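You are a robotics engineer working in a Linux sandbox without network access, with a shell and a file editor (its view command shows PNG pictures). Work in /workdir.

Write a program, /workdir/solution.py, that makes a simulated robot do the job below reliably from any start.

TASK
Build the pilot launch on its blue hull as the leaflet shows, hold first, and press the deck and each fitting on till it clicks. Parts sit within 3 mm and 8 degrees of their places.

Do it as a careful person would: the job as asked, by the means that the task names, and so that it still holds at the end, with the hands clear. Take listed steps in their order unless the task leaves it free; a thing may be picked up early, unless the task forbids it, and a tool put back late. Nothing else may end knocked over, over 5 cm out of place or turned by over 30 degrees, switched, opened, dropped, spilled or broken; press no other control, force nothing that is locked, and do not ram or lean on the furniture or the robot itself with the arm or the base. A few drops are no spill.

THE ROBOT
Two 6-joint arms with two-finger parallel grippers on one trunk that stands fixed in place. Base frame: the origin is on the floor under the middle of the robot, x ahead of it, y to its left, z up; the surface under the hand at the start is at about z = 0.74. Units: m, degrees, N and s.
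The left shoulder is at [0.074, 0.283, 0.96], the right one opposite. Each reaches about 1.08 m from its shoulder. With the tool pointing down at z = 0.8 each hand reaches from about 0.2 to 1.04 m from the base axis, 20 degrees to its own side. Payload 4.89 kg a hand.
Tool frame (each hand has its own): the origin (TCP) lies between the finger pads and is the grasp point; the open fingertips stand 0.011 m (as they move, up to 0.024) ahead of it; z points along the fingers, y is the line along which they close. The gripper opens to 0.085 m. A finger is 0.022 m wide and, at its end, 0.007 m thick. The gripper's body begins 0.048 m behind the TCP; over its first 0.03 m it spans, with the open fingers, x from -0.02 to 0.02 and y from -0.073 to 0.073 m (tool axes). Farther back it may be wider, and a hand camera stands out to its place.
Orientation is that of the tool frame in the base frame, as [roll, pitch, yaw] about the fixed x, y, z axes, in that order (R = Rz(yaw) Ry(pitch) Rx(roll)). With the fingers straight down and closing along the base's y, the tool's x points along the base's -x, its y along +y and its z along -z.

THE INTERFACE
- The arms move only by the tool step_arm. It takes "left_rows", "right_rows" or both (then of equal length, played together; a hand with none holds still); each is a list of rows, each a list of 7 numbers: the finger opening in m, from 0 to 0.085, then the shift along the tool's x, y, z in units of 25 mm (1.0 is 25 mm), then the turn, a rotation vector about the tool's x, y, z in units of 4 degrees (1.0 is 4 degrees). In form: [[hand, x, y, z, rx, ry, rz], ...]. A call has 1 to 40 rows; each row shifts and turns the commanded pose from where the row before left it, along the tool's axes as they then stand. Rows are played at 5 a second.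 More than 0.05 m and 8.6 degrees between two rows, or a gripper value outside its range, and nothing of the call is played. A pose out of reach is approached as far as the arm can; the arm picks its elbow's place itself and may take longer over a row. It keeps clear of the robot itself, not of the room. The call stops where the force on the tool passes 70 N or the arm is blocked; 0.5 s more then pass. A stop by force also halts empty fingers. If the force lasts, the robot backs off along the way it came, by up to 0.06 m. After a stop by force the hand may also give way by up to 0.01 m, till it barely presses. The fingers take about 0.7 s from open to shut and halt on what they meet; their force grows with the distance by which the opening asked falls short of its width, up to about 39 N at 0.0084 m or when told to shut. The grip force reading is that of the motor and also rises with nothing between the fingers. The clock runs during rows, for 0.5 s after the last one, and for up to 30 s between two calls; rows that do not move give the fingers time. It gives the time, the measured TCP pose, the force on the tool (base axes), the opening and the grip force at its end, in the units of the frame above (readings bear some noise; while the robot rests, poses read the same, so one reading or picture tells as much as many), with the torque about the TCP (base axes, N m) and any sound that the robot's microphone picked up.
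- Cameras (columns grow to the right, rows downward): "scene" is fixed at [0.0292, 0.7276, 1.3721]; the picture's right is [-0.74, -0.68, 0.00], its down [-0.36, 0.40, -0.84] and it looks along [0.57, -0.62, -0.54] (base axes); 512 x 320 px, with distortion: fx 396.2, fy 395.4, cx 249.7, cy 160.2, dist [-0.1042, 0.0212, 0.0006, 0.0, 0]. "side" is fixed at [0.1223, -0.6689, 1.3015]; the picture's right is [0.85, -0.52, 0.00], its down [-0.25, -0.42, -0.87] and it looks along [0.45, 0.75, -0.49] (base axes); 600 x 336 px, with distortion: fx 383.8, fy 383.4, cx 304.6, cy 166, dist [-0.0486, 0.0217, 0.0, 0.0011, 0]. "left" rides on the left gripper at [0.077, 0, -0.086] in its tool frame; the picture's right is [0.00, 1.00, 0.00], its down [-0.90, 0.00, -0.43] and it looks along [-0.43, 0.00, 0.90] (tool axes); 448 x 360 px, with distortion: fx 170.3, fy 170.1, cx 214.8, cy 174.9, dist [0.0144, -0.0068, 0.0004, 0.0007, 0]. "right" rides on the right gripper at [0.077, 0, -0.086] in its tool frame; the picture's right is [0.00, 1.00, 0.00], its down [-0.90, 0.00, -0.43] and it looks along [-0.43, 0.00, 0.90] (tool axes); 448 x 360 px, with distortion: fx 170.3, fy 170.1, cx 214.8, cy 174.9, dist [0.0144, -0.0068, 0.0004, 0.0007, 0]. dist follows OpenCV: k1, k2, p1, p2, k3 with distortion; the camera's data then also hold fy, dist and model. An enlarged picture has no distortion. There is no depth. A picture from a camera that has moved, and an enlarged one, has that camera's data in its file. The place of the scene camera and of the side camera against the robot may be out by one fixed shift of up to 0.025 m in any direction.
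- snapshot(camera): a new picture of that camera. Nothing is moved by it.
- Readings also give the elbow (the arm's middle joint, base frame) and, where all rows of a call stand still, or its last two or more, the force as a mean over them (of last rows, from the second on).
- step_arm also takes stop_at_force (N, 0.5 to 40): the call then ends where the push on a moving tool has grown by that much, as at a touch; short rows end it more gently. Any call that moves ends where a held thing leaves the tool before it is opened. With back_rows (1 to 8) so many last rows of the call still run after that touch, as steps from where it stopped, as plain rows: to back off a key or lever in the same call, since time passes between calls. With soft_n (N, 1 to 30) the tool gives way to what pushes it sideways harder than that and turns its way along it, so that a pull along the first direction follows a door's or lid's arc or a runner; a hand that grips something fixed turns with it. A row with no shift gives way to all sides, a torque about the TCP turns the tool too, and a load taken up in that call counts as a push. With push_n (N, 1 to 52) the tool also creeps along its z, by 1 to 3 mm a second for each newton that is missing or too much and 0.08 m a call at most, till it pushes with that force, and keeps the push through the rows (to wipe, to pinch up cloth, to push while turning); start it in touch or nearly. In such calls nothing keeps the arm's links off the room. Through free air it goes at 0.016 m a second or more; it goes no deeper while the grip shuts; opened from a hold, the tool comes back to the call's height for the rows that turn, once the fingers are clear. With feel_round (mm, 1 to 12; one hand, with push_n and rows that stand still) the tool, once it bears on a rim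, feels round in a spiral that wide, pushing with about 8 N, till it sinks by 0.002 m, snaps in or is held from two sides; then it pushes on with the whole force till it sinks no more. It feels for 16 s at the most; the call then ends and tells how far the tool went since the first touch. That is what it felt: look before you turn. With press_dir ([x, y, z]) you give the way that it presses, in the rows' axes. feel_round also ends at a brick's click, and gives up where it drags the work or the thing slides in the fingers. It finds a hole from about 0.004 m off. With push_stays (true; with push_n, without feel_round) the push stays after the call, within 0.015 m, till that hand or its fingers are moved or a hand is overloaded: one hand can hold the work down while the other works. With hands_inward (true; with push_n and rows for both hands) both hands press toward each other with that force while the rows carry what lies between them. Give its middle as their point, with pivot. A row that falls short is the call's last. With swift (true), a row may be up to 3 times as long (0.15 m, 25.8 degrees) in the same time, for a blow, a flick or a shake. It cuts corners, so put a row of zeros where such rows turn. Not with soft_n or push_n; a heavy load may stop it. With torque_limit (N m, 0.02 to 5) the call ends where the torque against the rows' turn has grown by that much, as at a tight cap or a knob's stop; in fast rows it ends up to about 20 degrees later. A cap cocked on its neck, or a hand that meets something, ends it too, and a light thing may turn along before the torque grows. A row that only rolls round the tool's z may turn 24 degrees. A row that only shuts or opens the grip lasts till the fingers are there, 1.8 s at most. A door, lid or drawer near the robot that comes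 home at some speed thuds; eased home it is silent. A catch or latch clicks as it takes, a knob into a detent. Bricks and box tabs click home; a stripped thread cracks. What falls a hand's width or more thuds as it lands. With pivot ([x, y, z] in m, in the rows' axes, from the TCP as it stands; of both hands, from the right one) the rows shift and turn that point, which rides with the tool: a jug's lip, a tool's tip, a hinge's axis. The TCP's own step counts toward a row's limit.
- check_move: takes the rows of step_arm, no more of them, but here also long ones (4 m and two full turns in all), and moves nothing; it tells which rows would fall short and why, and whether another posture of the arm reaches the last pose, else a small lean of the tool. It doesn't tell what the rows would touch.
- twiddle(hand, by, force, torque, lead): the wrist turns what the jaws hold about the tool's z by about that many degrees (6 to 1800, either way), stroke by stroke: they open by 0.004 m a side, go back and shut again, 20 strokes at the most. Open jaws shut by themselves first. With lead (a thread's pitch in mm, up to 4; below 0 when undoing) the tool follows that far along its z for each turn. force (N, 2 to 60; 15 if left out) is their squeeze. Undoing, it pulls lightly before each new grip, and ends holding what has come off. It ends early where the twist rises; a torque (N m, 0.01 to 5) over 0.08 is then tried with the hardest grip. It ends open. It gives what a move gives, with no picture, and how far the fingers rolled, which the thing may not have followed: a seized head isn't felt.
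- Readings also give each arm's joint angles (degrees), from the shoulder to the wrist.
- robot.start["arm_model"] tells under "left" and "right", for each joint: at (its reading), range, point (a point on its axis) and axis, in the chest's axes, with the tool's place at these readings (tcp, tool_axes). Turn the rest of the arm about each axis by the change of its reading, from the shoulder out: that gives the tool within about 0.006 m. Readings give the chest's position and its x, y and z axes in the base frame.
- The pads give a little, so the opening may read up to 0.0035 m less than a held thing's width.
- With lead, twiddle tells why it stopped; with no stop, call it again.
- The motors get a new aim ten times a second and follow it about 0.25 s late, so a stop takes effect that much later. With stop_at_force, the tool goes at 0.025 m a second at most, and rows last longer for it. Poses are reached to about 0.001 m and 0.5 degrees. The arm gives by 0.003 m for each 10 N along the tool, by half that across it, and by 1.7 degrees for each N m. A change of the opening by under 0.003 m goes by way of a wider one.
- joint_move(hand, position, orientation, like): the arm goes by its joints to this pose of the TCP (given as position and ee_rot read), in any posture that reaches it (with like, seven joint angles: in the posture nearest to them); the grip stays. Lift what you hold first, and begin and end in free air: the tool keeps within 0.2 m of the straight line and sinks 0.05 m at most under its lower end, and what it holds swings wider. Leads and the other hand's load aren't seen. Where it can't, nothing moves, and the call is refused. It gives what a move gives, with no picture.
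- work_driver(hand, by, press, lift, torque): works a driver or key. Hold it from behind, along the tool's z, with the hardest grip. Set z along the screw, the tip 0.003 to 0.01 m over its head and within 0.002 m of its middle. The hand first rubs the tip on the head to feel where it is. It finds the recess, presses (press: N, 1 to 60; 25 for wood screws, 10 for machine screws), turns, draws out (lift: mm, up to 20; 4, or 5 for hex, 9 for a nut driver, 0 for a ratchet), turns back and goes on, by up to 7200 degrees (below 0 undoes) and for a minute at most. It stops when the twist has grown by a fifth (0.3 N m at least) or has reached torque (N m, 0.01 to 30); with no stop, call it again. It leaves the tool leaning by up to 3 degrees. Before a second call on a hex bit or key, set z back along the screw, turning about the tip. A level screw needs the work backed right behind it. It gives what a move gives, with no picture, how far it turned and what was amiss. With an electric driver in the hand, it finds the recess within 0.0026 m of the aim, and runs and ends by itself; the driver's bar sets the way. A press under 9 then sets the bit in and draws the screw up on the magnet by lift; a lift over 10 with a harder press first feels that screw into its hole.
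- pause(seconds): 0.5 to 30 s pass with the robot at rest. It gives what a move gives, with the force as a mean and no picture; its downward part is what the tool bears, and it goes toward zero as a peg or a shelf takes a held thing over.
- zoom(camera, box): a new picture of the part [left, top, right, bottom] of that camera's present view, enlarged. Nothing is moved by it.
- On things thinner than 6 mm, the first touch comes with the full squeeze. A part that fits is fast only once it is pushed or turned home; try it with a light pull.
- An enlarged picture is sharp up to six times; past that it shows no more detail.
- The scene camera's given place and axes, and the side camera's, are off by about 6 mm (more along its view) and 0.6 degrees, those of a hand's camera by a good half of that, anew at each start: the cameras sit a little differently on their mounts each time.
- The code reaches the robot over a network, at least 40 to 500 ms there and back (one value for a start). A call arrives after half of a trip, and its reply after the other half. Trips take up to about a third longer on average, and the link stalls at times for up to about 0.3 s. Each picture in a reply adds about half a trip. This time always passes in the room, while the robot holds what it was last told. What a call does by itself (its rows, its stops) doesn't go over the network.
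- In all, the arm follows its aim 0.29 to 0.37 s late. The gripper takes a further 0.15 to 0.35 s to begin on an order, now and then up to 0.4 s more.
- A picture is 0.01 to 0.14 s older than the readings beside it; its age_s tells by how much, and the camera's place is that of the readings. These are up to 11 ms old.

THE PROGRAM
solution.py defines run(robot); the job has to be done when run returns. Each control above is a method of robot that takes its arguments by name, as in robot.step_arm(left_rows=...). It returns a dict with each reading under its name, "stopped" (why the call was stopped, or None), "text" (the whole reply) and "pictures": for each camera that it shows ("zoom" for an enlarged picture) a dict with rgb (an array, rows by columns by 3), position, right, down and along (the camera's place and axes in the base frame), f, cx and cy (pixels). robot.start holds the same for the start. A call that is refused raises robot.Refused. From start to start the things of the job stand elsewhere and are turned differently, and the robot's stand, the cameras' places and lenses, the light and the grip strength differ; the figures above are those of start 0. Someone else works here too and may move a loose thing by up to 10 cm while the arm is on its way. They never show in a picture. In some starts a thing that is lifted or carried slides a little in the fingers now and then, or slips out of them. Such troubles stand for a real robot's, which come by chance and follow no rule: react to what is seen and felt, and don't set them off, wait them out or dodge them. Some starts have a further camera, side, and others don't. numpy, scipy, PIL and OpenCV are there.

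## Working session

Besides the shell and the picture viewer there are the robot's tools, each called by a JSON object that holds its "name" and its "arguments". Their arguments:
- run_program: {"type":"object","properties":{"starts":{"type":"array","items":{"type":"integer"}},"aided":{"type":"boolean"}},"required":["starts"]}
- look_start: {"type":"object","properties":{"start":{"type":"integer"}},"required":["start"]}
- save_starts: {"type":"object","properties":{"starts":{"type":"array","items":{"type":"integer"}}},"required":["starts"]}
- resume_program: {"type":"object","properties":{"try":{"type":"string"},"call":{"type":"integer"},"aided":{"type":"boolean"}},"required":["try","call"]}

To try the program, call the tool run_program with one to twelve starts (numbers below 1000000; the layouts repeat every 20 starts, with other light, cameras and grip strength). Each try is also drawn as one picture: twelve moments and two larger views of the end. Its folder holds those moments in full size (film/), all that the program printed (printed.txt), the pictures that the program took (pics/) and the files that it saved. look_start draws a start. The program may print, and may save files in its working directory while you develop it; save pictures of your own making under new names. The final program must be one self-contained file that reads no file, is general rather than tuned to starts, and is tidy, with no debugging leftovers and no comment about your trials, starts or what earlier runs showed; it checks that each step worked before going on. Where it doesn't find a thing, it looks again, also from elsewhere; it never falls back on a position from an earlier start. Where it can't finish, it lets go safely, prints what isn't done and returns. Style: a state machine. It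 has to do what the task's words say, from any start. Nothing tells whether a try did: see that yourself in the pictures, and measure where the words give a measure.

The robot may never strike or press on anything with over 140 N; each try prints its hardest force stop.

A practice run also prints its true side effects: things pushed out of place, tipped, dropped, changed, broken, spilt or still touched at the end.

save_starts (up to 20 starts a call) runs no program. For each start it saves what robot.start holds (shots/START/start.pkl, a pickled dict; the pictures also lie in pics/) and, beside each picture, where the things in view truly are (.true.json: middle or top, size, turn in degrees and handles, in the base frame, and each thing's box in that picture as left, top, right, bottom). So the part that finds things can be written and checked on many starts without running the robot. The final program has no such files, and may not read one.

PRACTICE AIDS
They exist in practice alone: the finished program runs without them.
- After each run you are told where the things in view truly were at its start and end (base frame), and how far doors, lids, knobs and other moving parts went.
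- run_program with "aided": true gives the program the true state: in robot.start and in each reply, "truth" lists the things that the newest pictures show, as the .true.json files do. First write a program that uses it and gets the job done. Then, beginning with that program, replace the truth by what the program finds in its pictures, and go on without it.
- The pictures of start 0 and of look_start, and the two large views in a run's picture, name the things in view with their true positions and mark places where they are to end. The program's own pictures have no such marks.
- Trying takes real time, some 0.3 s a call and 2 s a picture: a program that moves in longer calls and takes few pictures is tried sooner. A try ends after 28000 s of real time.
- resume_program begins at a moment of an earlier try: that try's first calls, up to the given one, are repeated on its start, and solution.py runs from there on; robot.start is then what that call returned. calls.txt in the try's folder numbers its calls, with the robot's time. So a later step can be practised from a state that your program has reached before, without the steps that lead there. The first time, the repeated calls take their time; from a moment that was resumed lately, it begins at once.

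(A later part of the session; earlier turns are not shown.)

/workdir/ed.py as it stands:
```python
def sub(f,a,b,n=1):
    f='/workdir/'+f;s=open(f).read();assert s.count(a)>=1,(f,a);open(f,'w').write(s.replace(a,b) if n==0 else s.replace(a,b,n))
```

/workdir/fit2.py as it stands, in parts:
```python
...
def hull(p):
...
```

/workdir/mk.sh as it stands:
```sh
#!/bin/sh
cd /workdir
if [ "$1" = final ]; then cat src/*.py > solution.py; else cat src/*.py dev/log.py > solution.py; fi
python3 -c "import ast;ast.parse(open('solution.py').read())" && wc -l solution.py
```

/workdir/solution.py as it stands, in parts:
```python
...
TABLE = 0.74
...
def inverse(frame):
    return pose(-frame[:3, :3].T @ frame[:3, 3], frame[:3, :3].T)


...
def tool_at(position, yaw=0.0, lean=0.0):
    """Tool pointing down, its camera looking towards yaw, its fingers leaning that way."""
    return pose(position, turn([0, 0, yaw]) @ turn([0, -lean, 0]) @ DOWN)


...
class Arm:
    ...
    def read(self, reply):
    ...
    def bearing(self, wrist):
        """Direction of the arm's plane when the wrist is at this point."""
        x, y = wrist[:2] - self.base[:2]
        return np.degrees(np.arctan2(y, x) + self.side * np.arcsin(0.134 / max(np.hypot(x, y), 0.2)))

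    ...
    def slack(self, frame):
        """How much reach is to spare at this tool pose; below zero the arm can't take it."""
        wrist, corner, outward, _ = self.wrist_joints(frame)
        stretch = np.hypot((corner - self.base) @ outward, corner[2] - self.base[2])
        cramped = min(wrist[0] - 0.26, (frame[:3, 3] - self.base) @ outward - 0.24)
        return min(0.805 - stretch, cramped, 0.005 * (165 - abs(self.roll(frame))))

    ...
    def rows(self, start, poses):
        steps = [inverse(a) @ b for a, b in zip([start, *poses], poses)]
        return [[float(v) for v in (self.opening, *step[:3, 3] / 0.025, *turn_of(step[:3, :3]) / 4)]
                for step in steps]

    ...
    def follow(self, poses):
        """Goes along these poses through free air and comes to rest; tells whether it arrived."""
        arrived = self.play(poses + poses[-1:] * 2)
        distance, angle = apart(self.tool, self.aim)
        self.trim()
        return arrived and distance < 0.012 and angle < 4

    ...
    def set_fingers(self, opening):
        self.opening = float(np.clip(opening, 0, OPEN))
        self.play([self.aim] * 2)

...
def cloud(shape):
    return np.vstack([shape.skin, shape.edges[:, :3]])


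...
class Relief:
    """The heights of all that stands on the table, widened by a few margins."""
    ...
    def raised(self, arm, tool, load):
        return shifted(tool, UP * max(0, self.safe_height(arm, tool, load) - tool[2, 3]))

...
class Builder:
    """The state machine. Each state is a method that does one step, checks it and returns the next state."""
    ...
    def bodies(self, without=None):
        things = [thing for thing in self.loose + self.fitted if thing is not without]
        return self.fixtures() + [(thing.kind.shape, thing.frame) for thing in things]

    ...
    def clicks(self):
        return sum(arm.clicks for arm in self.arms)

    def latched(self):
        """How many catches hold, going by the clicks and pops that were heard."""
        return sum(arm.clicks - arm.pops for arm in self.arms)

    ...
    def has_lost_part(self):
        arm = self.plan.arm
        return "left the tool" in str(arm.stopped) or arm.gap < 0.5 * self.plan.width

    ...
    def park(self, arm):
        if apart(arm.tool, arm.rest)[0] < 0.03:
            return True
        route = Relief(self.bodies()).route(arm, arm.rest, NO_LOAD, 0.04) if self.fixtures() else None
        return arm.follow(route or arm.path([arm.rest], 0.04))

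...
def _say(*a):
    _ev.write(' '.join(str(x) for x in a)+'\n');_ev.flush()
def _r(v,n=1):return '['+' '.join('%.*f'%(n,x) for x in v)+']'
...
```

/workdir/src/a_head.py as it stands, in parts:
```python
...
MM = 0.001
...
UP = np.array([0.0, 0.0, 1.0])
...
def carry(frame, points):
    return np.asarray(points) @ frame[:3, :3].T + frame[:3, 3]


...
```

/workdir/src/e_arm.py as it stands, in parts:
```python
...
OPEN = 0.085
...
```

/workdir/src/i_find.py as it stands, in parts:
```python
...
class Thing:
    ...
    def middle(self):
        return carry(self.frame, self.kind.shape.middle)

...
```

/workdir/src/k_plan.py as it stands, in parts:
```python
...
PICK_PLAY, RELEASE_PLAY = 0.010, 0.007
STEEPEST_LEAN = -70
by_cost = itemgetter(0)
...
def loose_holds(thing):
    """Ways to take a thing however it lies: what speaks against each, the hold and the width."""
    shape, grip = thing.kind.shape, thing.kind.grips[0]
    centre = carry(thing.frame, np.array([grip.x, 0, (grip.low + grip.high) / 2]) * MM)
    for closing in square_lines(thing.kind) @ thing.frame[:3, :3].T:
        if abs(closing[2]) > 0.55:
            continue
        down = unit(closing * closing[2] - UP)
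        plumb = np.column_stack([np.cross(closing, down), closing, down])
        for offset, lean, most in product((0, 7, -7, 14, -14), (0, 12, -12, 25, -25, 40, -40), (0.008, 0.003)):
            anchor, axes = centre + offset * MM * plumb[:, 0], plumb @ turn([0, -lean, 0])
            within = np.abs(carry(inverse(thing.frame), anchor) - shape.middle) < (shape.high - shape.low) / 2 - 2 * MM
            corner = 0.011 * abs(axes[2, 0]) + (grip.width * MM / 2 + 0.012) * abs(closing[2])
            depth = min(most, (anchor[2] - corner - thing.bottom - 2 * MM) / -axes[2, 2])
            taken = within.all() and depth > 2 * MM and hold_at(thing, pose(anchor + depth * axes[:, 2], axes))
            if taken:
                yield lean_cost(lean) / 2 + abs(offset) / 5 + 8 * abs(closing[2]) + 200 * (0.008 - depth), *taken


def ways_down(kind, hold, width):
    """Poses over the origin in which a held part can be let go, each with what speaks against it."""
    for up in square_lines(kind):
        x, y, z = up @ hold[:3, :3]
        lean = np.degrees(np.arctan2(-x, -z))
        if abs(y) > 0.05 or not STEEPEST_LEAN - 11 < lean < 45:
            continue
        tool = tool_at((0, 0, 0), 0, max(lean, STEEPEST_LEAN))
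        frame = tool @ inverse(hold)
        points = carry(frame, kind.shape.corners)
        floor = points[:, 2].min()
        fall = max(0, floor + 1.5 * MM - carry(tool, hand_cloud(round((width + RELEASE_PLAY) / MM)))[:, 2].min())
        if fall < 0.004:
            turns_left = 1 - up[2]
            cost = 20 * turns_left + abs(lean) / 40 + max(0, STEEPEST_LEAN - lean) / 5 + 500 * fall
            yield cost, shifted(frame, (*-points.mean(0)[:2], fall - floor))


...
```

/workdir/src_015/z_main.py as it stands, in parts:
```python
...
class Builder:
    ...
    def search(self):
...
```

```bash
cd /workdir && python3 - <<'E'
from ed import sub
f='src/k_plan.py'
sub(f,'STEEPEST_LEAN = -70','STEEPEST_LEAN = -65')
sub(f,'STEEPEST_LEAN - 11 < lean','STEEPEST_LEAN - 16 < lean')
sub(f,'max(0, STEEPEST_LEAN - lean) / 5','max(0, STEEPEST_LEAN - lean) / 4')
sub(f,'''        for offset, lean, most in product((0, 7, -7, 14, -14), (0, 12, -12, 25, -25, 40, -40), (0.008, 0.003)):
''','''        for offset, lean, most in product((0, 7, -7, 14, -14), (-40, -25, -18, -10, 0, 10, 18, 25, 40), (0.008, 0.003)):
''')
sub(f,'''    centre = carry(thing.frame, np.array([grip.x, 0, (grip.low + grip.high) / 2]) * MM)
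''','''    centre = carry(thing.frame, np.array([grip.x, 0, (grip.low + grip.high) / 2]) * MM)
    centre[2] += max(0, thing.middle[2] - centre[2]) * (thing.frame[2, 2] < -0.7)
''')
sub(f,'''            turns_left = 1 - up[2]
''','''            turns_left = 1 - up[2] + (np.ptp(kind.shape.corners @ np.cross(up, UP)) > OPEN - PICK_PLAY)
''')
E
python3 t17.py 1 | grep -v " 0 \[" | awk '{print}' | cut -c1-200
```

```text
trim weight 1 [-0.05  0.23] ['l c8 w34 lean 25/65 up1.00'] 0.3s
trim weight 2 [-0.23  0.18] ['l c9 w18 lean 40/50 up1.00'] 0.4s
trim weight 3 [-0.15 -0.17] ['r c32 w34 lean 18/65 up-0.12', 'r c9 w34 lean 18/65 up0.99'] 0.3s
battery 1 [0.08 0.03] ['NONE'] 0.3s
battery 2 [ 0.16 -0.32] ['r c6 w56 lean 25/65 up1.00'] 0.1s
battery 3 [-0.04 -0.31] ['r c25 w30 lean 25/65 up-0.00', 'r c6 w30 lean 25/65 up1.00'] 0.3s
motor 1 [ 0.11 -0.22] ['r c7 w24 lean 18/65 up0.99'] 0.1s
motor 2 [-0.2   0.25] ['r c13 w45 lean 25/65 up1.00'] 0.4s
motor 3 [-0.24  0.1 ] ['l c6 w24 lean 25/65 up1.00'] 0.1s
motor 4 [-0.12 -0.2 ] ['l c9 w45 lean 10/65 up0.97'] 0.1s
motor 5 [0.11 0.32] ['l c26 w24 lean 25/65 up-0.00', 'l c6 w24 lean 25/65 up1.00'] 0.2s
servo 1 [0.12 0.27] ['l c10 w14 lean 10/65 up0.97'] 0.1s
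servo 2 [ 0.1 -0.2] ['r c12 w26 lean 10/65 up0.97'] 0.1s
servo 3 [-0.16 -0.07] ['l c30 w14 lean 25/65 up-0.00', 'l c5 w14 lean 25/65 up1.00'] 0.1s
deck 1 [-0.13 -0.3 ] ['l c7 w63 lean 25/65 up1.00'] 0.3s
deck 2 [0.02 0.24] ['l c6 w40 lean 25/65 up1.00'] 0.1s
deck 3 [ 0.13 -0.26] ['r c6 w62 lean 25/65 up1.00'] 0.1s
deck 4 [-0.07  0.33] ['l c8 w40 lean 25/65 up1.00'] 0.1s
deck 5 [-0.07  0.31] ['NONE'] 0.0s
bollard 1 [-0.23 -0.  ] ['l c7 w16 lean 18/65 up0.99'] 0.1s
bollard 2 [ 0.09 -0.04] ['l c33 w13 lean 10/65 up-0.26', 'l c8 w16 lean 18/65 up0.99'] 0.4s
winch 1 [-0.14  0.04] ['l c10 w30 lean 10/65 up0.97'] 0.1s
winch 2 [0.11 0.07] ['l c6 w20 lean 25/65 up1.00'] 0.1s
winch 3 [-0.13 -0.3 ] ['l c26 w20 lean 25/65 up-0.00', 'l c6 w20 lean 25/65 up1.00'] 0.2s
towing post 1 [-0.23 -0.22] ['l c23 w26 lean 0/0 up0.00', 'r c6 w20 lean 25/65 up1.00'] 0.4s
towing post 2 [ 0.01 -0.24] ['r c27 w20 lean 25/65 up-0.00', 'l c7 w20 lean 25/65 up1.00'] 0.7s
life raft 1 [-0.04  0.32] ['l c6 w32 lean 25/65 up1.00'] 0.1s
life raft 2 [0.06 0.24] ['l c7 w18 lean 25/65 up1.00'] 0.1s
life raft 3 [-0.23 -0.27] ['r c25 w18 lean 25/65 up-0.00', 'r c5 w18 lean 25/65 up1.00'] 0.2s
cabin 1 [-0.14 -0.06] ['l c6 w54 lean 25/65 up1.00'] 0.1s
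cabin 2 [-0.1  -0.33] ['l c25 w32 lean 25/65 up-0.00', 'l c5 w54 lean 25/65 up1.00'] 0.2s
cabin 3 [ 0.03 -0.27] ['l c6 w54 lean 25/65 up1.00'] 0.1s
cabin 4 [-0.2   0.09] ['l c24 w32 lean 25/65 up0.00', 'l c5 w54 lean 25/65 up1.00'] 0.2s
cabin 5 [-0.23  0.22] ['l c25 w54 lean 25/65 up-0.00', 'l c5 w54 lean 25/65 up1.00'] 0.2s
smoke stack 1 [0.04 0.31] ['l c8 w26 lean 18/65 up0.99'] 0.2s
smoke stack 2 [-0.21 -0.23] ['l c26 w26 lean 25/65 up-0.00', 'l c6 w26 lean 25/65 up1.00'] 0.9s
vent 1 [-0.06  0.31] ['l c7 w18 lean 25/65 up1.00'] 0.1s
vent 2 [ 0.02 -0.3 ] ['l c27 w13 lean 25/65 up-0.00', 'l c7 w18 lean 25/65 up1.00'] 0.5s
wheelhouse 1 [-0.08 -0.31] ['l c9 w46 lean 10/65 up0.97'] 0.1s
wheelhouse 2 [-0.21 -0.29] ['r c5 w52 lean 25/65 up1.00'] 0.1s
wheelhouse 3 [0.01 0.21] ['l c17 w46 lean 10/65 up0.97'] 0.2s
wheelhouse 4 [0.12 0.17] ['l c7 w52 lean 10/65 up0.97'] 0.1s
wheelhouse 5 [0.11 0.23] ['l c25 w52 lean 25/65 up-0.00', 'l c5 w52 lean 25/65 up1.00'] 0.2s
roof 1 [-0.15  0.2 ] ['l c7 w50 lean 25/65 up1.00'] 0.1s
roof 2 [-0.02 -0.32] ['l c7 w61 lean 25/65 up1.00'] 0.1s
roof 3 [-0.22  0.23] ['l c7 w50 lean 25/65 up1.00'] 0.1s
roof 4 [ 0.05 -0.24] ['r c21 w16 lean 0/0 up-0.00', 'l c8 w61 lean 25/65 up1.00'] 0.2s
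roof 5 [-0.08  0.31] ['l c25 w61 lean 25/65 up-0.00', 'l c7 w61 lean 25/65 up1.00'] 0.2s
radar dome 1 [-0.11  0.31] ['l c7 w22 lean 25/65 up1.00'] 0.2s
radar dome 2 [-0.12  0.15] ['l c26 w22 lean 25/65 up-0.00', 'l c7 w22 lean 25/65 up1.00'] 0.5s
mast 1 [ 0.19 -0.23] ['r c8 w15 lean 18/65 up0.99'] 0.1s
mast 2 [-0.22 -0.29] ['r c26 w15 lean 25/65 up-0.00', 'l c9 w15 lean 18/65 up0.99'] 0.4s
```

```bash
cd /workdir && cat > dev/drop.py <<'E'

_rng=[None];_dropped=set();_SALT=1;_SHARE=0.6
_carry=Builder.carry_over
def carry_over(self):
    plan,arm=self.plan,self.plan.arm;key=len(self.places)
    if _rng[0] is None:_rng[0]=np.random.default_rng(int(self.hull[0,3]*1e6)+_SALT)
    rng=_rng[0]
    if not plan.to_seat or key in _dropped:return _carry(self)
    _dropped.add(key)
    if rng.random()>_SHARE or plan.thing.kind.name=='deck':return _carry(self)
    load=carry(inverse(plan.hold),cloud(plan.thing.kind.shape));relief=Relief(self.bodies())
    for other in self.arms:
        if other is not arm:self.park(other)
    route=relief.route(arm,relief.raised(arm,plan.goal@plan.hold,load),load,0.025)
    mode='route' if rng.random()<0.4 else 'tilt'
    if mode=='tilt':
        for _ in range(300):
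            p=self.hull[:3,3]+(rng.uniform(-.17,.12),rng.uniform(-.27,.27),0.02)
            T=relief.raised(arm,tool_at(p,arm.bearing(p)+rng.uniform(-60,60),-rng.uniform(40,65)),load)
            r=arm.slack(T)>.02 and T[2,3]<TABLE+.07 and relief.route(arm,T,load,0.025)
            if r:route=r;break
        arm.follow(route)
        if self.has_lost_part():return self.lose_part
        arm.set_fingers(plan.width+0.012)
    else:
        k=int(len(route)*rng.uniform(.45,1));rows=arm.rows(arm.aim,route[:k]+(route+route[-1:]*3)[k:k+3])[-40:] if k<37 else None
        if rows is None:return _carry(self)
        for row in rows[-3:]:row[0]=min(OPEN,plan.width+0.012)
        arm.read(self.robot.step_arm(**{arm.hand+'_rows':rows}));arm.opening=rows[-1][0];arm.aim=arm.tool
    _say('     DROPPED',plan.thing.kind.name,mode,_r(carry(inverse(self.hull),arm.tool[:3,3])*1e3,0))
    return self.lose_part
Builder.carry_over=carry_over
_gu=Builder.give_up
def give_up(self,trouble):
    if self.holding or self.hull is None or len(self.places)<2 or 'refused' in trouble:return _gu(self,trouble)
    print('SKIP',trouble);_say('     SKIP',trouble);kind=self.places.pop(0)[0];self.leads=[];self.tries=self.presses=0
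    self.clicks_before,self.latched_before=self.clicks(),self.latched()
    return _gu(self,trouble) if kind.name in('deck','cabin','wheelhouse','roof') else self.choose
Builder.give_up=give_up
E
./mk.sh && cat dev/drop.py >> solution.py && python3 -c "import ast;ast.parse(open('solution.py').read())"
```

```text
1981 solution.py
```

{"name": "run_program", "arguments": {"starts": [3,8]}}

```text
start 3: the program ran to its end; ended at 5743 s after 2359 calls; force stops 0; side effects: pl bollard2 on the floor; picture: runs/017_start3/film.png
truly, at the start (base frame, m): steering servo middle [0.655, 0.225, 0.753], turned 42.0 degrees; launch motor middle [0.46, 0.146, 0.75], turned -154.0 degrees; launch battery middle [0.465, 0.25, 0.75], turned 134.0 degrees; trim weight middle [0.613, 0.206, 0.748], turned -177.0 degrees; main deck middle [0.47, -0.002, 0.758], turned -84.0 degrees; deck bollard middle [0.77, -0.001, 0.75], turned 72.0 degrees; deck bollard middle [0.392, 0.153, 0.75], turned -126.0 degrees; deck bollard middle [0.638, 0.162, 0.75], turned -51.0 degrees; deck bollard middle [0.557, 0.326, 0.75], turned 70.0 degrees; towing post middle [0.503, -0.227, 0.753], turned -155.0 degrees; anchor winch middle [0.624, -0.346, 0.753], turned -59.0 degrees; launch cabin middle [0.393, -0.177, 0.756], turned -96.0 degrees; life raft middle [0.493, -0.144, 0.753], turned -32.0 degrees; mushroom vent middle [0.81, -0.3, 0.75], turned 22.0 degrees; smoke stack middle [0.723, -0.203, 0.757], turned 23.0 degrees; wheelhouse middle [0.506, -0.324, 0.756], turned 151.0 degrees
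truly, at the end (base frame, m): steering servo middle [0.609, 0.022, 0.789], turned -90.0 degrees; launch motor middle [0.61, -0.022, 0.787], turned -90.0 degrees; launch battery middle [0.391, 0.144, 0.75], turned 90.0 degrees; trim weight middle [0.557, 0.196, 0.748], turned 180.0 degrees; main deck middle [0.61, -0.054, 0.829], turned -90.0 degrees; deck bollard middle [0.575, -0.18, 0.82], turned 117.0 degrees; deck bollard middle [0.283, 0.133, 0.01], turned 99.0 degrees; deck bollard middle [0.574, 0.092, 0.82], turned 9.0 degrees; deck bollard middle [0.644, 0.093, 0.82], turned -130.0 degrees; towing post middle [0.609, 0.073, 0.823], turned -103.0 degrees; anchor winch middle [0.61, -0.206, 0.823], turned 90.0 degrees; launch cabin middle [0.61, -0.094, 0.837], turned -90.0 degrees; life raft middle [0.61, 0.03, 0.833], turned 90.0 degrees; mushroom vent middle [0.61, -0.063, 0.857], turned -46.0 degrees; smoke stack middle [0.61, -0.014, 0.857], turned -81.0 degrees; wheelhouse middle [0.61, -0.106, 0.863], turned -90.0 degrees
SKIP the trim weight wouldn't go in place
SKIP the battery wasn't found
SKIP the bollard wasn't found
The pilot launch is built.
sim 5743 s, cpu 315 s

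start 8: the program ran to its end; ended at 2907 s after 1361 calls; force stops 0; side effects: none; picture: runs/017_start8/film.png
truly, at the start (base frame, m): steering servo middle [0.725, 0.293, 0.753], turned 44.0 degrees; launch motor middle [0.651, 0.5, 0.75], turned -134.0 degrees; launch battery middle [0.69, 0.359, 0.75], turned 101.0 degrees; trim weight middle [0.831, 0.3, 0.748], turned -63.0 degrees; main deck middle [0.609, 0.153, 0.758], turned 78.0 degrees; deck bollard middle [0.805, 0.492, 0.75], turned -63.0 degrees; deck bollard middle [0.556, 0.533, 0.75], turned -112.0 degrees; deck bollard middle [0.898, 0.262, 0.75], turned -112.0 degrees; deck bollard middle [0.924, 0.179, 0.75], turned -135.0 degrees; towing post middle [0.749, -0.244, 0.753], turned 43.0 degrees; anchor winch middle [0.623, -0.166, 0.753], turned 47.0 degrees; launch cabin middle [0.593, -0.014, 0.756], turned 1.0 degrees; life raft middle [0.889, -0.314, 0.753], turned 141.0 degrees; mushroom vent middle [0.891, -0.156, 0.75], turned 132.0 degrees; smoke stack middle [0.71, -0.298, 0.757], turned -46.0 degrees; wheelhouse middle [0.814, -0.188, 0.756], turned -6.0 degrees
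truly, at the end (base frame, m): 
SKIP the trim weight wouldn't go in place
SKIP the wheelhouse wasn't found
Not done, as the wheelhouse wasn't found: roof, radar dome, mast
sim 2907 s, cpu 159 s
```

```bash
cd /workdir && cat > summ.py <<'E'
import pickle,sys,re,numpy as np
QUIET=('choose','reach_down','grasp','carry_over','check_hold','release','book','check_catches','find_hull','tour','measure_hull','survey','report','draw_out','withdraw')
if __name__=='__main__':
  full='-a' in sys.argv
  for d in [a for a in sys.argv[1:] if a[0]!='-']:
    print('==',d,open(d+'/printed.txt').read().strip().replace('\n',' / ')[:400]);line='';goal=None;odd=False;st='';last='';fmax=0
    def flush():
        if odd or full:print(' ',line)
    for l in open(d+'/events.txt'):
        l=l.rstrip()
        m=re.match(r'(\d+)s #(\d+) (\w+) ?(.*)',l)
        if m:
            if st in('insert','press_on','press_again'):line+=' F%.0f %s'%(fmax,last)
            st=m[3];fmax=0;last=''
            if st=='approach':
                flush();odd=False
                a=re.match(r'(.*) (left|right) at .* cost (\S+) lean (\S+) width (\S+) final (\S+)',m[4]);line='#%s %s %s%s%s'%(m[2],a[1][:9],a[2][0],' L'+a[4] if a[4]!='0/0' else '','' if a[6]=='True' else ' RELAY w%s c%s'%(a[5],a[3]));goal=None
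            elif st=='insert':goal=np.array(re.findall(r'-?[\d.]+',m[4]),float);line+=' |'
            elif st=='press_on':line+=' P'
            elif st=='examine':line+=' <ex#%s %s>'%(m[2],m[4].split('like ')[1]);odd=True;goal=None
            elif st not in QUIET:line+=' <%s>'%st;odd=True;goal=None
        elif 'PRESS' in l:
            if 'NOWAY' in l:line+=' NOWAY';odd=True
            else:goal=np.array(re.findall(r'-?[\d.]+',l),float);line+=' '+l.split()[1] if st=='press_again' else ''
        elif 'pinpoint' in l:
            line+=' pin'+l.split()[2 if 'moved' in l else 1];odd|='GONE' in l
        elif 'slide' in l and 'agree' in l:
            v=l.split();line+=' sl%s/%s'%(v[1],v[3]);odd|=abs(float(v[1]))>1 or float(v[3])<.3
        elif 'locate' in l:line+=' NONE' if 'NONE' in l else ' FOUND'+l[l.index('['):l.index(' like')]
        elif 'fit_resting' in l:
            v=re.findall(r'-?[\d.]+',l.split(' d ')[1]);odd|=float(v[4])<.5
            line+=' %s(%s,%s %s)'%(st[0],v[0],v[1],v[4])
        elif l.startswith('     #'):
            v=re.search(r'\} \[(.*?)\] F \[(.*?)\]',l);p=np.array(v[1].split(),float);f=np.array(v[2].split(),float)
            heard=re.findall(r'heard: ([a-z, ]*?)(?: stopped|$| the | on )',l);stop=re.findall(r'stopped.*?: (.*)',l)
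            if goal is not None and('stop_at' in l or ' 3 {}' in l):last='[%.1f %.1f %.1f]'%tuple(p-goal)
            fmax=max(fmax,np.linalg.norm(f))
            if heard:line+=' '+heard[0].upper().replace(' ','');odd|=heard[0]!='snap'
            if stop and not('changed by' in stop[0] and st in('insert','set_down','press_again','press_on')):line+=' {%s:%s}'%(st,stop[0][:40]);odd=True
            elif stop and goal is not None:line+=' t%.1f'%(p-goal)[2]
        elif 'hull' in l or 'found' in l:line+=' '+l.strip();odd|=full
        else:line+=' '+l.strip();odd=True
    flush()
E
python3 summ.py runs/017_start3 | cut -c1-420
```

```text
== runs/017_start3 SKIP the trim weight wouldn't go in place / SKIP the battery wasn't found / SKIP the bollard wasn't found / The pilot launch is built. / sim 5743 s, cpu 315 s
  #80 trim weig l RELAY w34 c1.2 pin3.6 r(-0.0,-0.2 0.96) g(0.2,0.7 0.95) {carry_over:the held thing left the tool; the comman} <lose_part> <sweep> <ex#96 0.89> FOUND[0.564 0.197 0.748] up[-0.00 -0.00 1.00]
  #104 trim weig l RELAY w34 c0.5 pin0.0 r(-0.0,0.1 0.96) g(0.1,-0.1 0.98) <set_down> <ex#118 1.00> FOUND[0.557 0.196 0.748] up[-0.00 -0.00 1.00]
  #126 trim weig l RELAY w34 c0.5 pin0.4 r(-0.1,-0.0 0.98) g(0.2,-0.0 0.97) <set_down> <ex#142 1.00> FOUND[0.558 0.195 0.748] up[-0.00 -0.00 1.00]
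  #152 trim weig l RELAY w18 c1.0 pin0.2 r(-3.4,3.4 0.19) <miss_pick>
  #158 trim weig l RELAY w34 c0.5 pinGONE <sweep> <ex#165 0.88> FOUND[0.544 0.267 0.748] up[-0.00 0.00 1.00]
  #173 trim weig l RELAY w34 c0.5 pin0.1 r(-0.2,-0.1 0.92) g(0.3,-0.2 0.94) <set_down> <ex#189 1.00> FOUND[0.557 0.196 0.748] up[-0.00 -0.00 1.00]
  #197 trim weig l RELAY w34 c0.5 pin0.2 r(0.0,-0.1 0.96) g(-0.1,0.4 0.96) <set_down> <ex#211 1.00> FOUND[0.557 0.195 0.748] up[-0.00 -0.00 1.00]
  #219 trim weig l RELAY w34 c0.5 pin0.2 r(-0.0,0.1 0.98) g(0.1,0.3 0.96) {draw_out:the held thing left the tool; the comman} <lose_part> <sweep> <ex#233 0.90> FOUND[0.561 0.196 0.748] up[0.00 -0.00 1.00]
  #241 trim weig l RELAY w18 c0.9 pin0.4 r(-0.4,0.0 0.94) g(-0.0,0.3 0.96) <set_down> <ex#255 1.00> FOUND[0.557 0.196 0.748] up[-0.00 0.00 1.00]
  #263 trim weig l RELAY w34 c0.8 pin0.1 r(0.1,0.2 0.96) g(-0.2,-0.1 0.96) <set_down> <ex#278 1.00> FOUND[0.558 0.196 0.748] up[-0.00 0.00 1.00]
  #286 trim weig l RELAY w34 c0.5 pin0.2 r(-0.1,-0.2 0.98) g(-0.0,-0.3 0.97) <set_down> <ex#300 1.00> FOUND[0.556 0.196 0.748] up[-0.00 -0.00 1.00]
  #308 trim weig l RELAY w34 c0.5 pin0.1 r(-0.2,-0.0 0.94) g(0.1,-0.5 0.96) <set_down> <ex#324 1.00> FOUND[0.558 0.196 0.748] up[-0.00 -0.00 1.00]
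  #332 trim weig l RELAY w34 c0.5 pin0.2 r(-0.4,0.4 0.97) g(0.3,-0.1 0.93) <set_down> <ex#346 1.00> FOUND[0.557 0.196 0.748] up[-0.00 -0.00 1.00]
  #354 trim weig l RELAY w34 c0.5 pin0.1 r(0.2,-0.2 0.95) g(-0.1,-0.7 0.97) <set_down> <ex#368 1.00> FOUND[0.557 0.196 0.748] up[-0.00 -0.00 1.00]
  #376 trim weig l RELAY w34 c0.5 pin0.3 r(-0.1,0.0 0.94) g(-0.2,-0.3 0.93) <set_down> <ex#392 1.00> FOUND[0.557 0.196 0.748] up[-0.00 0.00 1.00]
  #400 trim weig l RELAY w34 c0.5 pin0.1 r(-0.5,-0.2 0.97) g(0.2,0.0 0.97) <set_down> <ex#414 1.00> FOUND[0.557 0.195 0.748] up[-0.00 -0.00 1.00]
  #422 trim weig l RELAY w34 c0.5 pin0.1 r(-0.3,0.0 0.96) g(-0.2,0.1 0.95) <set_down> <ex#437 1.00> FOUND[0.557 0.196 0.748] up[-0.00 -0.00 1.00] SKIP the trim weight wouldn't go in place found 19, least like 0.62
  #445 battery l pin0.7 r(-0.7,0.6 0.66) g(0.0,-0.3 0.75) THUD,THUD,THUD,THUD DROPPED battery tilt [-202 -168 69] <lose_part> <sweep> <ex#460 0.93> FOUND[0.391 0.144 0.750] up[-0.00 0.00 1.00] <ex#468 0.88> NONE <ex#476 1.00> NONE <sweep> <ex#491 0.92> NONE <ex#499 0.78> FOUND[0.391 0.144 0.749] up[-0.01 -0.06 -1.00] <sweep> <ex#512 0.82> FOUND[0.391 0.143 0.750] up[0.06 -0.06 -1.00] <ex#520 0.80> FOUND[0.391 0.144 0
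  #569 motor r pin5.6 r(-0.5,-0.0 0.67) g(-0.2,-0.6 0.70) THUD DROPPED motor route [-63 -29 126] <lose_part> <sweep> <ex#584 0.53> FOUND[0.522 0.064 0.753] up[0.26 -0.97 0.01]
  #592 motor l L25/10 RELAY w20 c28.8 pin1.2 r(-0.4,-0.7 0.76) g(-0.9,-0.2 0.71) <set_down> <ex#606 1.00> FOUND[0.455 0.211 0.750] up[0.00 0.00 1.00]
  #680 bollard l pin1.6 r(-0.5,-0.1 0.77) g(-0.1,0.1 0.71) DROPPED bollard tilt [-271 113 43] <lose_part> <sweep> <ex#695 0.81> FOUND[0.691 0.206 0.747] up[0.99 0.00 0.12]
  #703 bollard l L18/65 RELAY w16 c6.0 pin0.2 r(-0.2,0.2 0.74) g(-0.8,-0.1 0.67) <set_down> <ex#718 1.00> FOUND[0.467 0.046 0.750] up[0.00 0.00 1.00]
  #747 bollard l pinGONE <sweep> <ex#754 1.00> NONE <sweep> <ex#767 0.39> NONE <ex#775 0.38> NONE <ex#783 0.36> NONE <sweep> <ex#796 0.45> NONE <ex#804 0.37> NONE <ex#813 0.31> NONE <sweep> <ex#827 0.42> NONE <ex#835 0.36> NONE <ex#843 0.32> NONE <sweep> <sweep> <ex#862 0.46> NONE <ex#870 0.45> NONE <sweep> <sweep> <ex#889 0.37> NONE <ex#897 0.35> NONE <ex#906 0.34> NONE <sweep>
  #920 bollard l pin0.2 r(-0.4,0.1 0.82) g(-0.1,0.3 0.77) DROPPED bollard route [-137 -4 135] <lose_part> <sweep> <ex#935 0.77> FOUND[0.570 0.073 0.821] up[0.00 0.00 1.00] <ex#943 1.00> NONE <sweep> <sweep> <ex#961 0.39> NONE <ex#969 0.39> NONE <ex#977 0.32> NONE <sweep> <ex#990 0.45> NONE <ex#998 0.46> NONE <sweep> <ex#1011 0.45> NONE <ex#1019 0.38> NONE <ex#1028 0.29> NONE <sweep> <sweep> <ex#1047 0.43> NONE <ex#10
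  #1107 bollard l pin0.1 r(-0.0,-0.0 0.79) g(0.2,0.9 0.69) sl0.0/0.71 | t5.3 SNAP F2 [-0.7 0.0 0.6] <sweep> <ex#1135 1.00> NONE <sweep> <sweep> <sweep> <ex#1161 0.39> NONE <ex#1169 0.39> NONE <ex#1177 0.33> NONE <sweep> <ex#1191 0.42> NONE <ex#1199 0.36> NONE <ex#1207 0.24> NONE <sweep> <ex#1221 0.46> NONE <ex#1229 0.44> NONE <ex#1237 0.46> NONE <sweep> <sweep> <ex#1257 0.46> NONE <ex#1265 0.37> NONE <ex#1274 0.33> N
  #1313 bollard r pin0.6 r(-0.5,-0.0 0.76) g(-0.1,-0.5 0.78) DROPPED bollard route [126 -36 124] <lose_part> <sweep> <ex#1327 0.56> FOUND[0.575 -0.180 0.822] up[0.00 0.00 1.00] <ex#1335 1.00> FOUND[0.575 -0.180 0.822] up[0.00 0.00 1.00] <sweep> <ex#1348 0.43> NONE <ex#1356 0.37> NONE <ex#1364 0.20> NONE <sweep> <sweep> <ex#1382 0.37> NONE <ex#1390 0.34> NONE <ex#1399 0.33> NONE <sweep> <ex#1413 0.39> NONE <ex#1421 0.
  #1684 winch r pin0.7 r(-0.2,-0.1 0.93) g(0.1,-0.5 0.94) DROPPED winch route [211 6 115] <lose_part> <sweep> <ex#1698 0.74> FOUND[0.624 -0.284 0.753] up[-0.00 -0.00 1.00]
  #1720 towing po r pin2.6 r(-0.4,0.1 0.75) g(0.0,-1.0 0.78) DROPPED towing post route [-127 0 131] <lose_part> <sweep> <ex#1735 0.62> FOUND[0.578 0.074 0.823] up[0.00 -0.00 -1.00]
  #1743 towing po r L25/65 RELAY w20 c28.6 pinGONE <sweep> <ex#1752 0.66> FOUND[0.577 0.074 0.824] up[0.00 0.00 1.00]
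  #1760 towing po r pin0.2 r(-0.3,-0.3 0.70) g(-0.0,0.7 0.73) sl0.0/0.71 | t7.2 F7 [0.8 0.1 6.9] <back_off> <set_aside> <set_down> <ex#1793 1.00> FOUND[0.467 -0.000 0.753] up[0.00 -0.00 -1.00]
  #1802 towing po l L25/65 RELAY w20 c26.9 pin0.2 r(-0.0,0.2 0.78) <miss_pick>
  #1808 towing po r L25/65 RELAY w20 c26.2 pin0.1 r(-0.5,0.3 0.77) <miss_pick> <ex#1815 1.00> FOUND[0.467 -0.000 0.753] up[0.00 0.00 -1.00]
  #1823 towing po l L25/65 RELAY w20 c27.0 pin0.6 r(-0.4,0.2 0.76) <miss_pick>
  #1830 towing po r L25/65 RELAY w20 c26.3 pin0.9 r(-0.2,0.2 0.73) <miss_pick> <ex#1837 1.00> FOUND[0.467 -0.000 0.753] up[0.00 0.00 -1.00]
  #1845 towing po l L25/65 RELAY w20 c26.9 pin0.3 r(0.1,0.1 0.75) g(0.0,-0.4 0.73) <set_down> <ex#1860 1.00> FOUND[0.468 0.042 0.750] up[1.00 0.00 -0.00]
  #1868 towing po l L18/65 RELAY w20 c7.4 pin0.2 r(-0.2,0.1 0.79) g(-0.0,-0.4 0.72) <set_down> <ex#1884 1.00> FOUND[0.466 0.045 0.753] up[0.00 0.00 1.00]
  #1954 smoke sta r pin1.1 r(-0.6,0.0 0.94) g(0.0,-1.0 0.90) DROPPED smoke stack tilt [-64 -134 53] <lose_part> <sweep> <ex#1970 0.56> FOUND[0.509 -0.005 0.754] up[1.00 0.00 0.01]
  #1979 smoke sta r RELAY w34 c22.1 pin0.3 r(0.2,0.2 0.84) g(0.0,-0.5 0.83) <set_down> <ex#1995 1.00> FOUND[0.463 0.002 0.753] up[1.00 0.00 0.01]
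  #2004 smoke sta l L18/65 RELAY w26 c6.6 pin0.2 r(-0.0,-0.2 0.92) g(-0.8,-0.3 0.90) <set_down> <ex#2019 1.00> FOUND[0.466 -0.001 0.757] up[0.00 0.00 1.00]
  #2052 vent r L10/10 pin1.5 r(-0.4,0.1 0.92) g(0.1,-0.5 0.93) DROPPED vent tilt [188 67 68] <lose_part> <sweep> <ex#2067 0.73> FOUND[0.685 -0.228 0.749] up[1.00 -0.00 0.03]
  #2075 vent r L25/64 RELAY w18 c7.6 pin0.5 r(-0.2,-0.0 0.95) g(-0.7,-0.2 0.94) <set_down> <ex#2090 1.00> FOUND[0.468 0.001 0.751] up[0.00 0.00 1.00]
  #2150 roof r pin1.0 r(-0.7,-0.1 0.76) g(-0.0,-0.6 0.71) DROPPED roof route [52 1 180] <lose_part> <sweep> <ex#2164 0.86> FOUND[0.763 -0.197 0.749] up[0.00 -0.00 1.00]
  #2220 mast r pinGONE <sweep> <ex#2227 0.73> FOUND[0.763 -0.147 0.746] up[0.99 -0.00 -0.12]
  #2235 mast r L0/7 RELAY w15 c22.4 pin0.4 r(-0.2,0.0 0.82) g(-0.1,-0.1 0.86) <set_down> <ex#2251 1.00> FOUND[0.447 0.001 0.746] up[0.99 -0.00 -0.12]
  #2259 mast l L18/65 RELAY w15 c10.7 pin0.2 r(-0.2,-0.2 0.78) g(-0.2,0.2 0.79) <set_down> <ex#2274 1.00> FOUND[0.453 -0.009 0.769] up[0.00 0.00 1.00]
  #2283 mast r pin0.4 r(-0.0,0.0 0.69) g(0.0,0.3 0.73) DROPPED mast tilt [-234 -155 43] <lose_part> <sweep> <ex#2299 0.78> FOUND[0.445 0.211 0.746] up[0.99 -0.00 -0.12]
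  #2307 mast l L25/65 RELAY w15 c8.9 pin0.2 r(-0.3,0.0 0.78) g(-0.2,0.0 0.75) <set_down> <ex#2321 1.00> FOUND[0.452 -0.004 0.768] up[0.00 -0.00 1.00]
```

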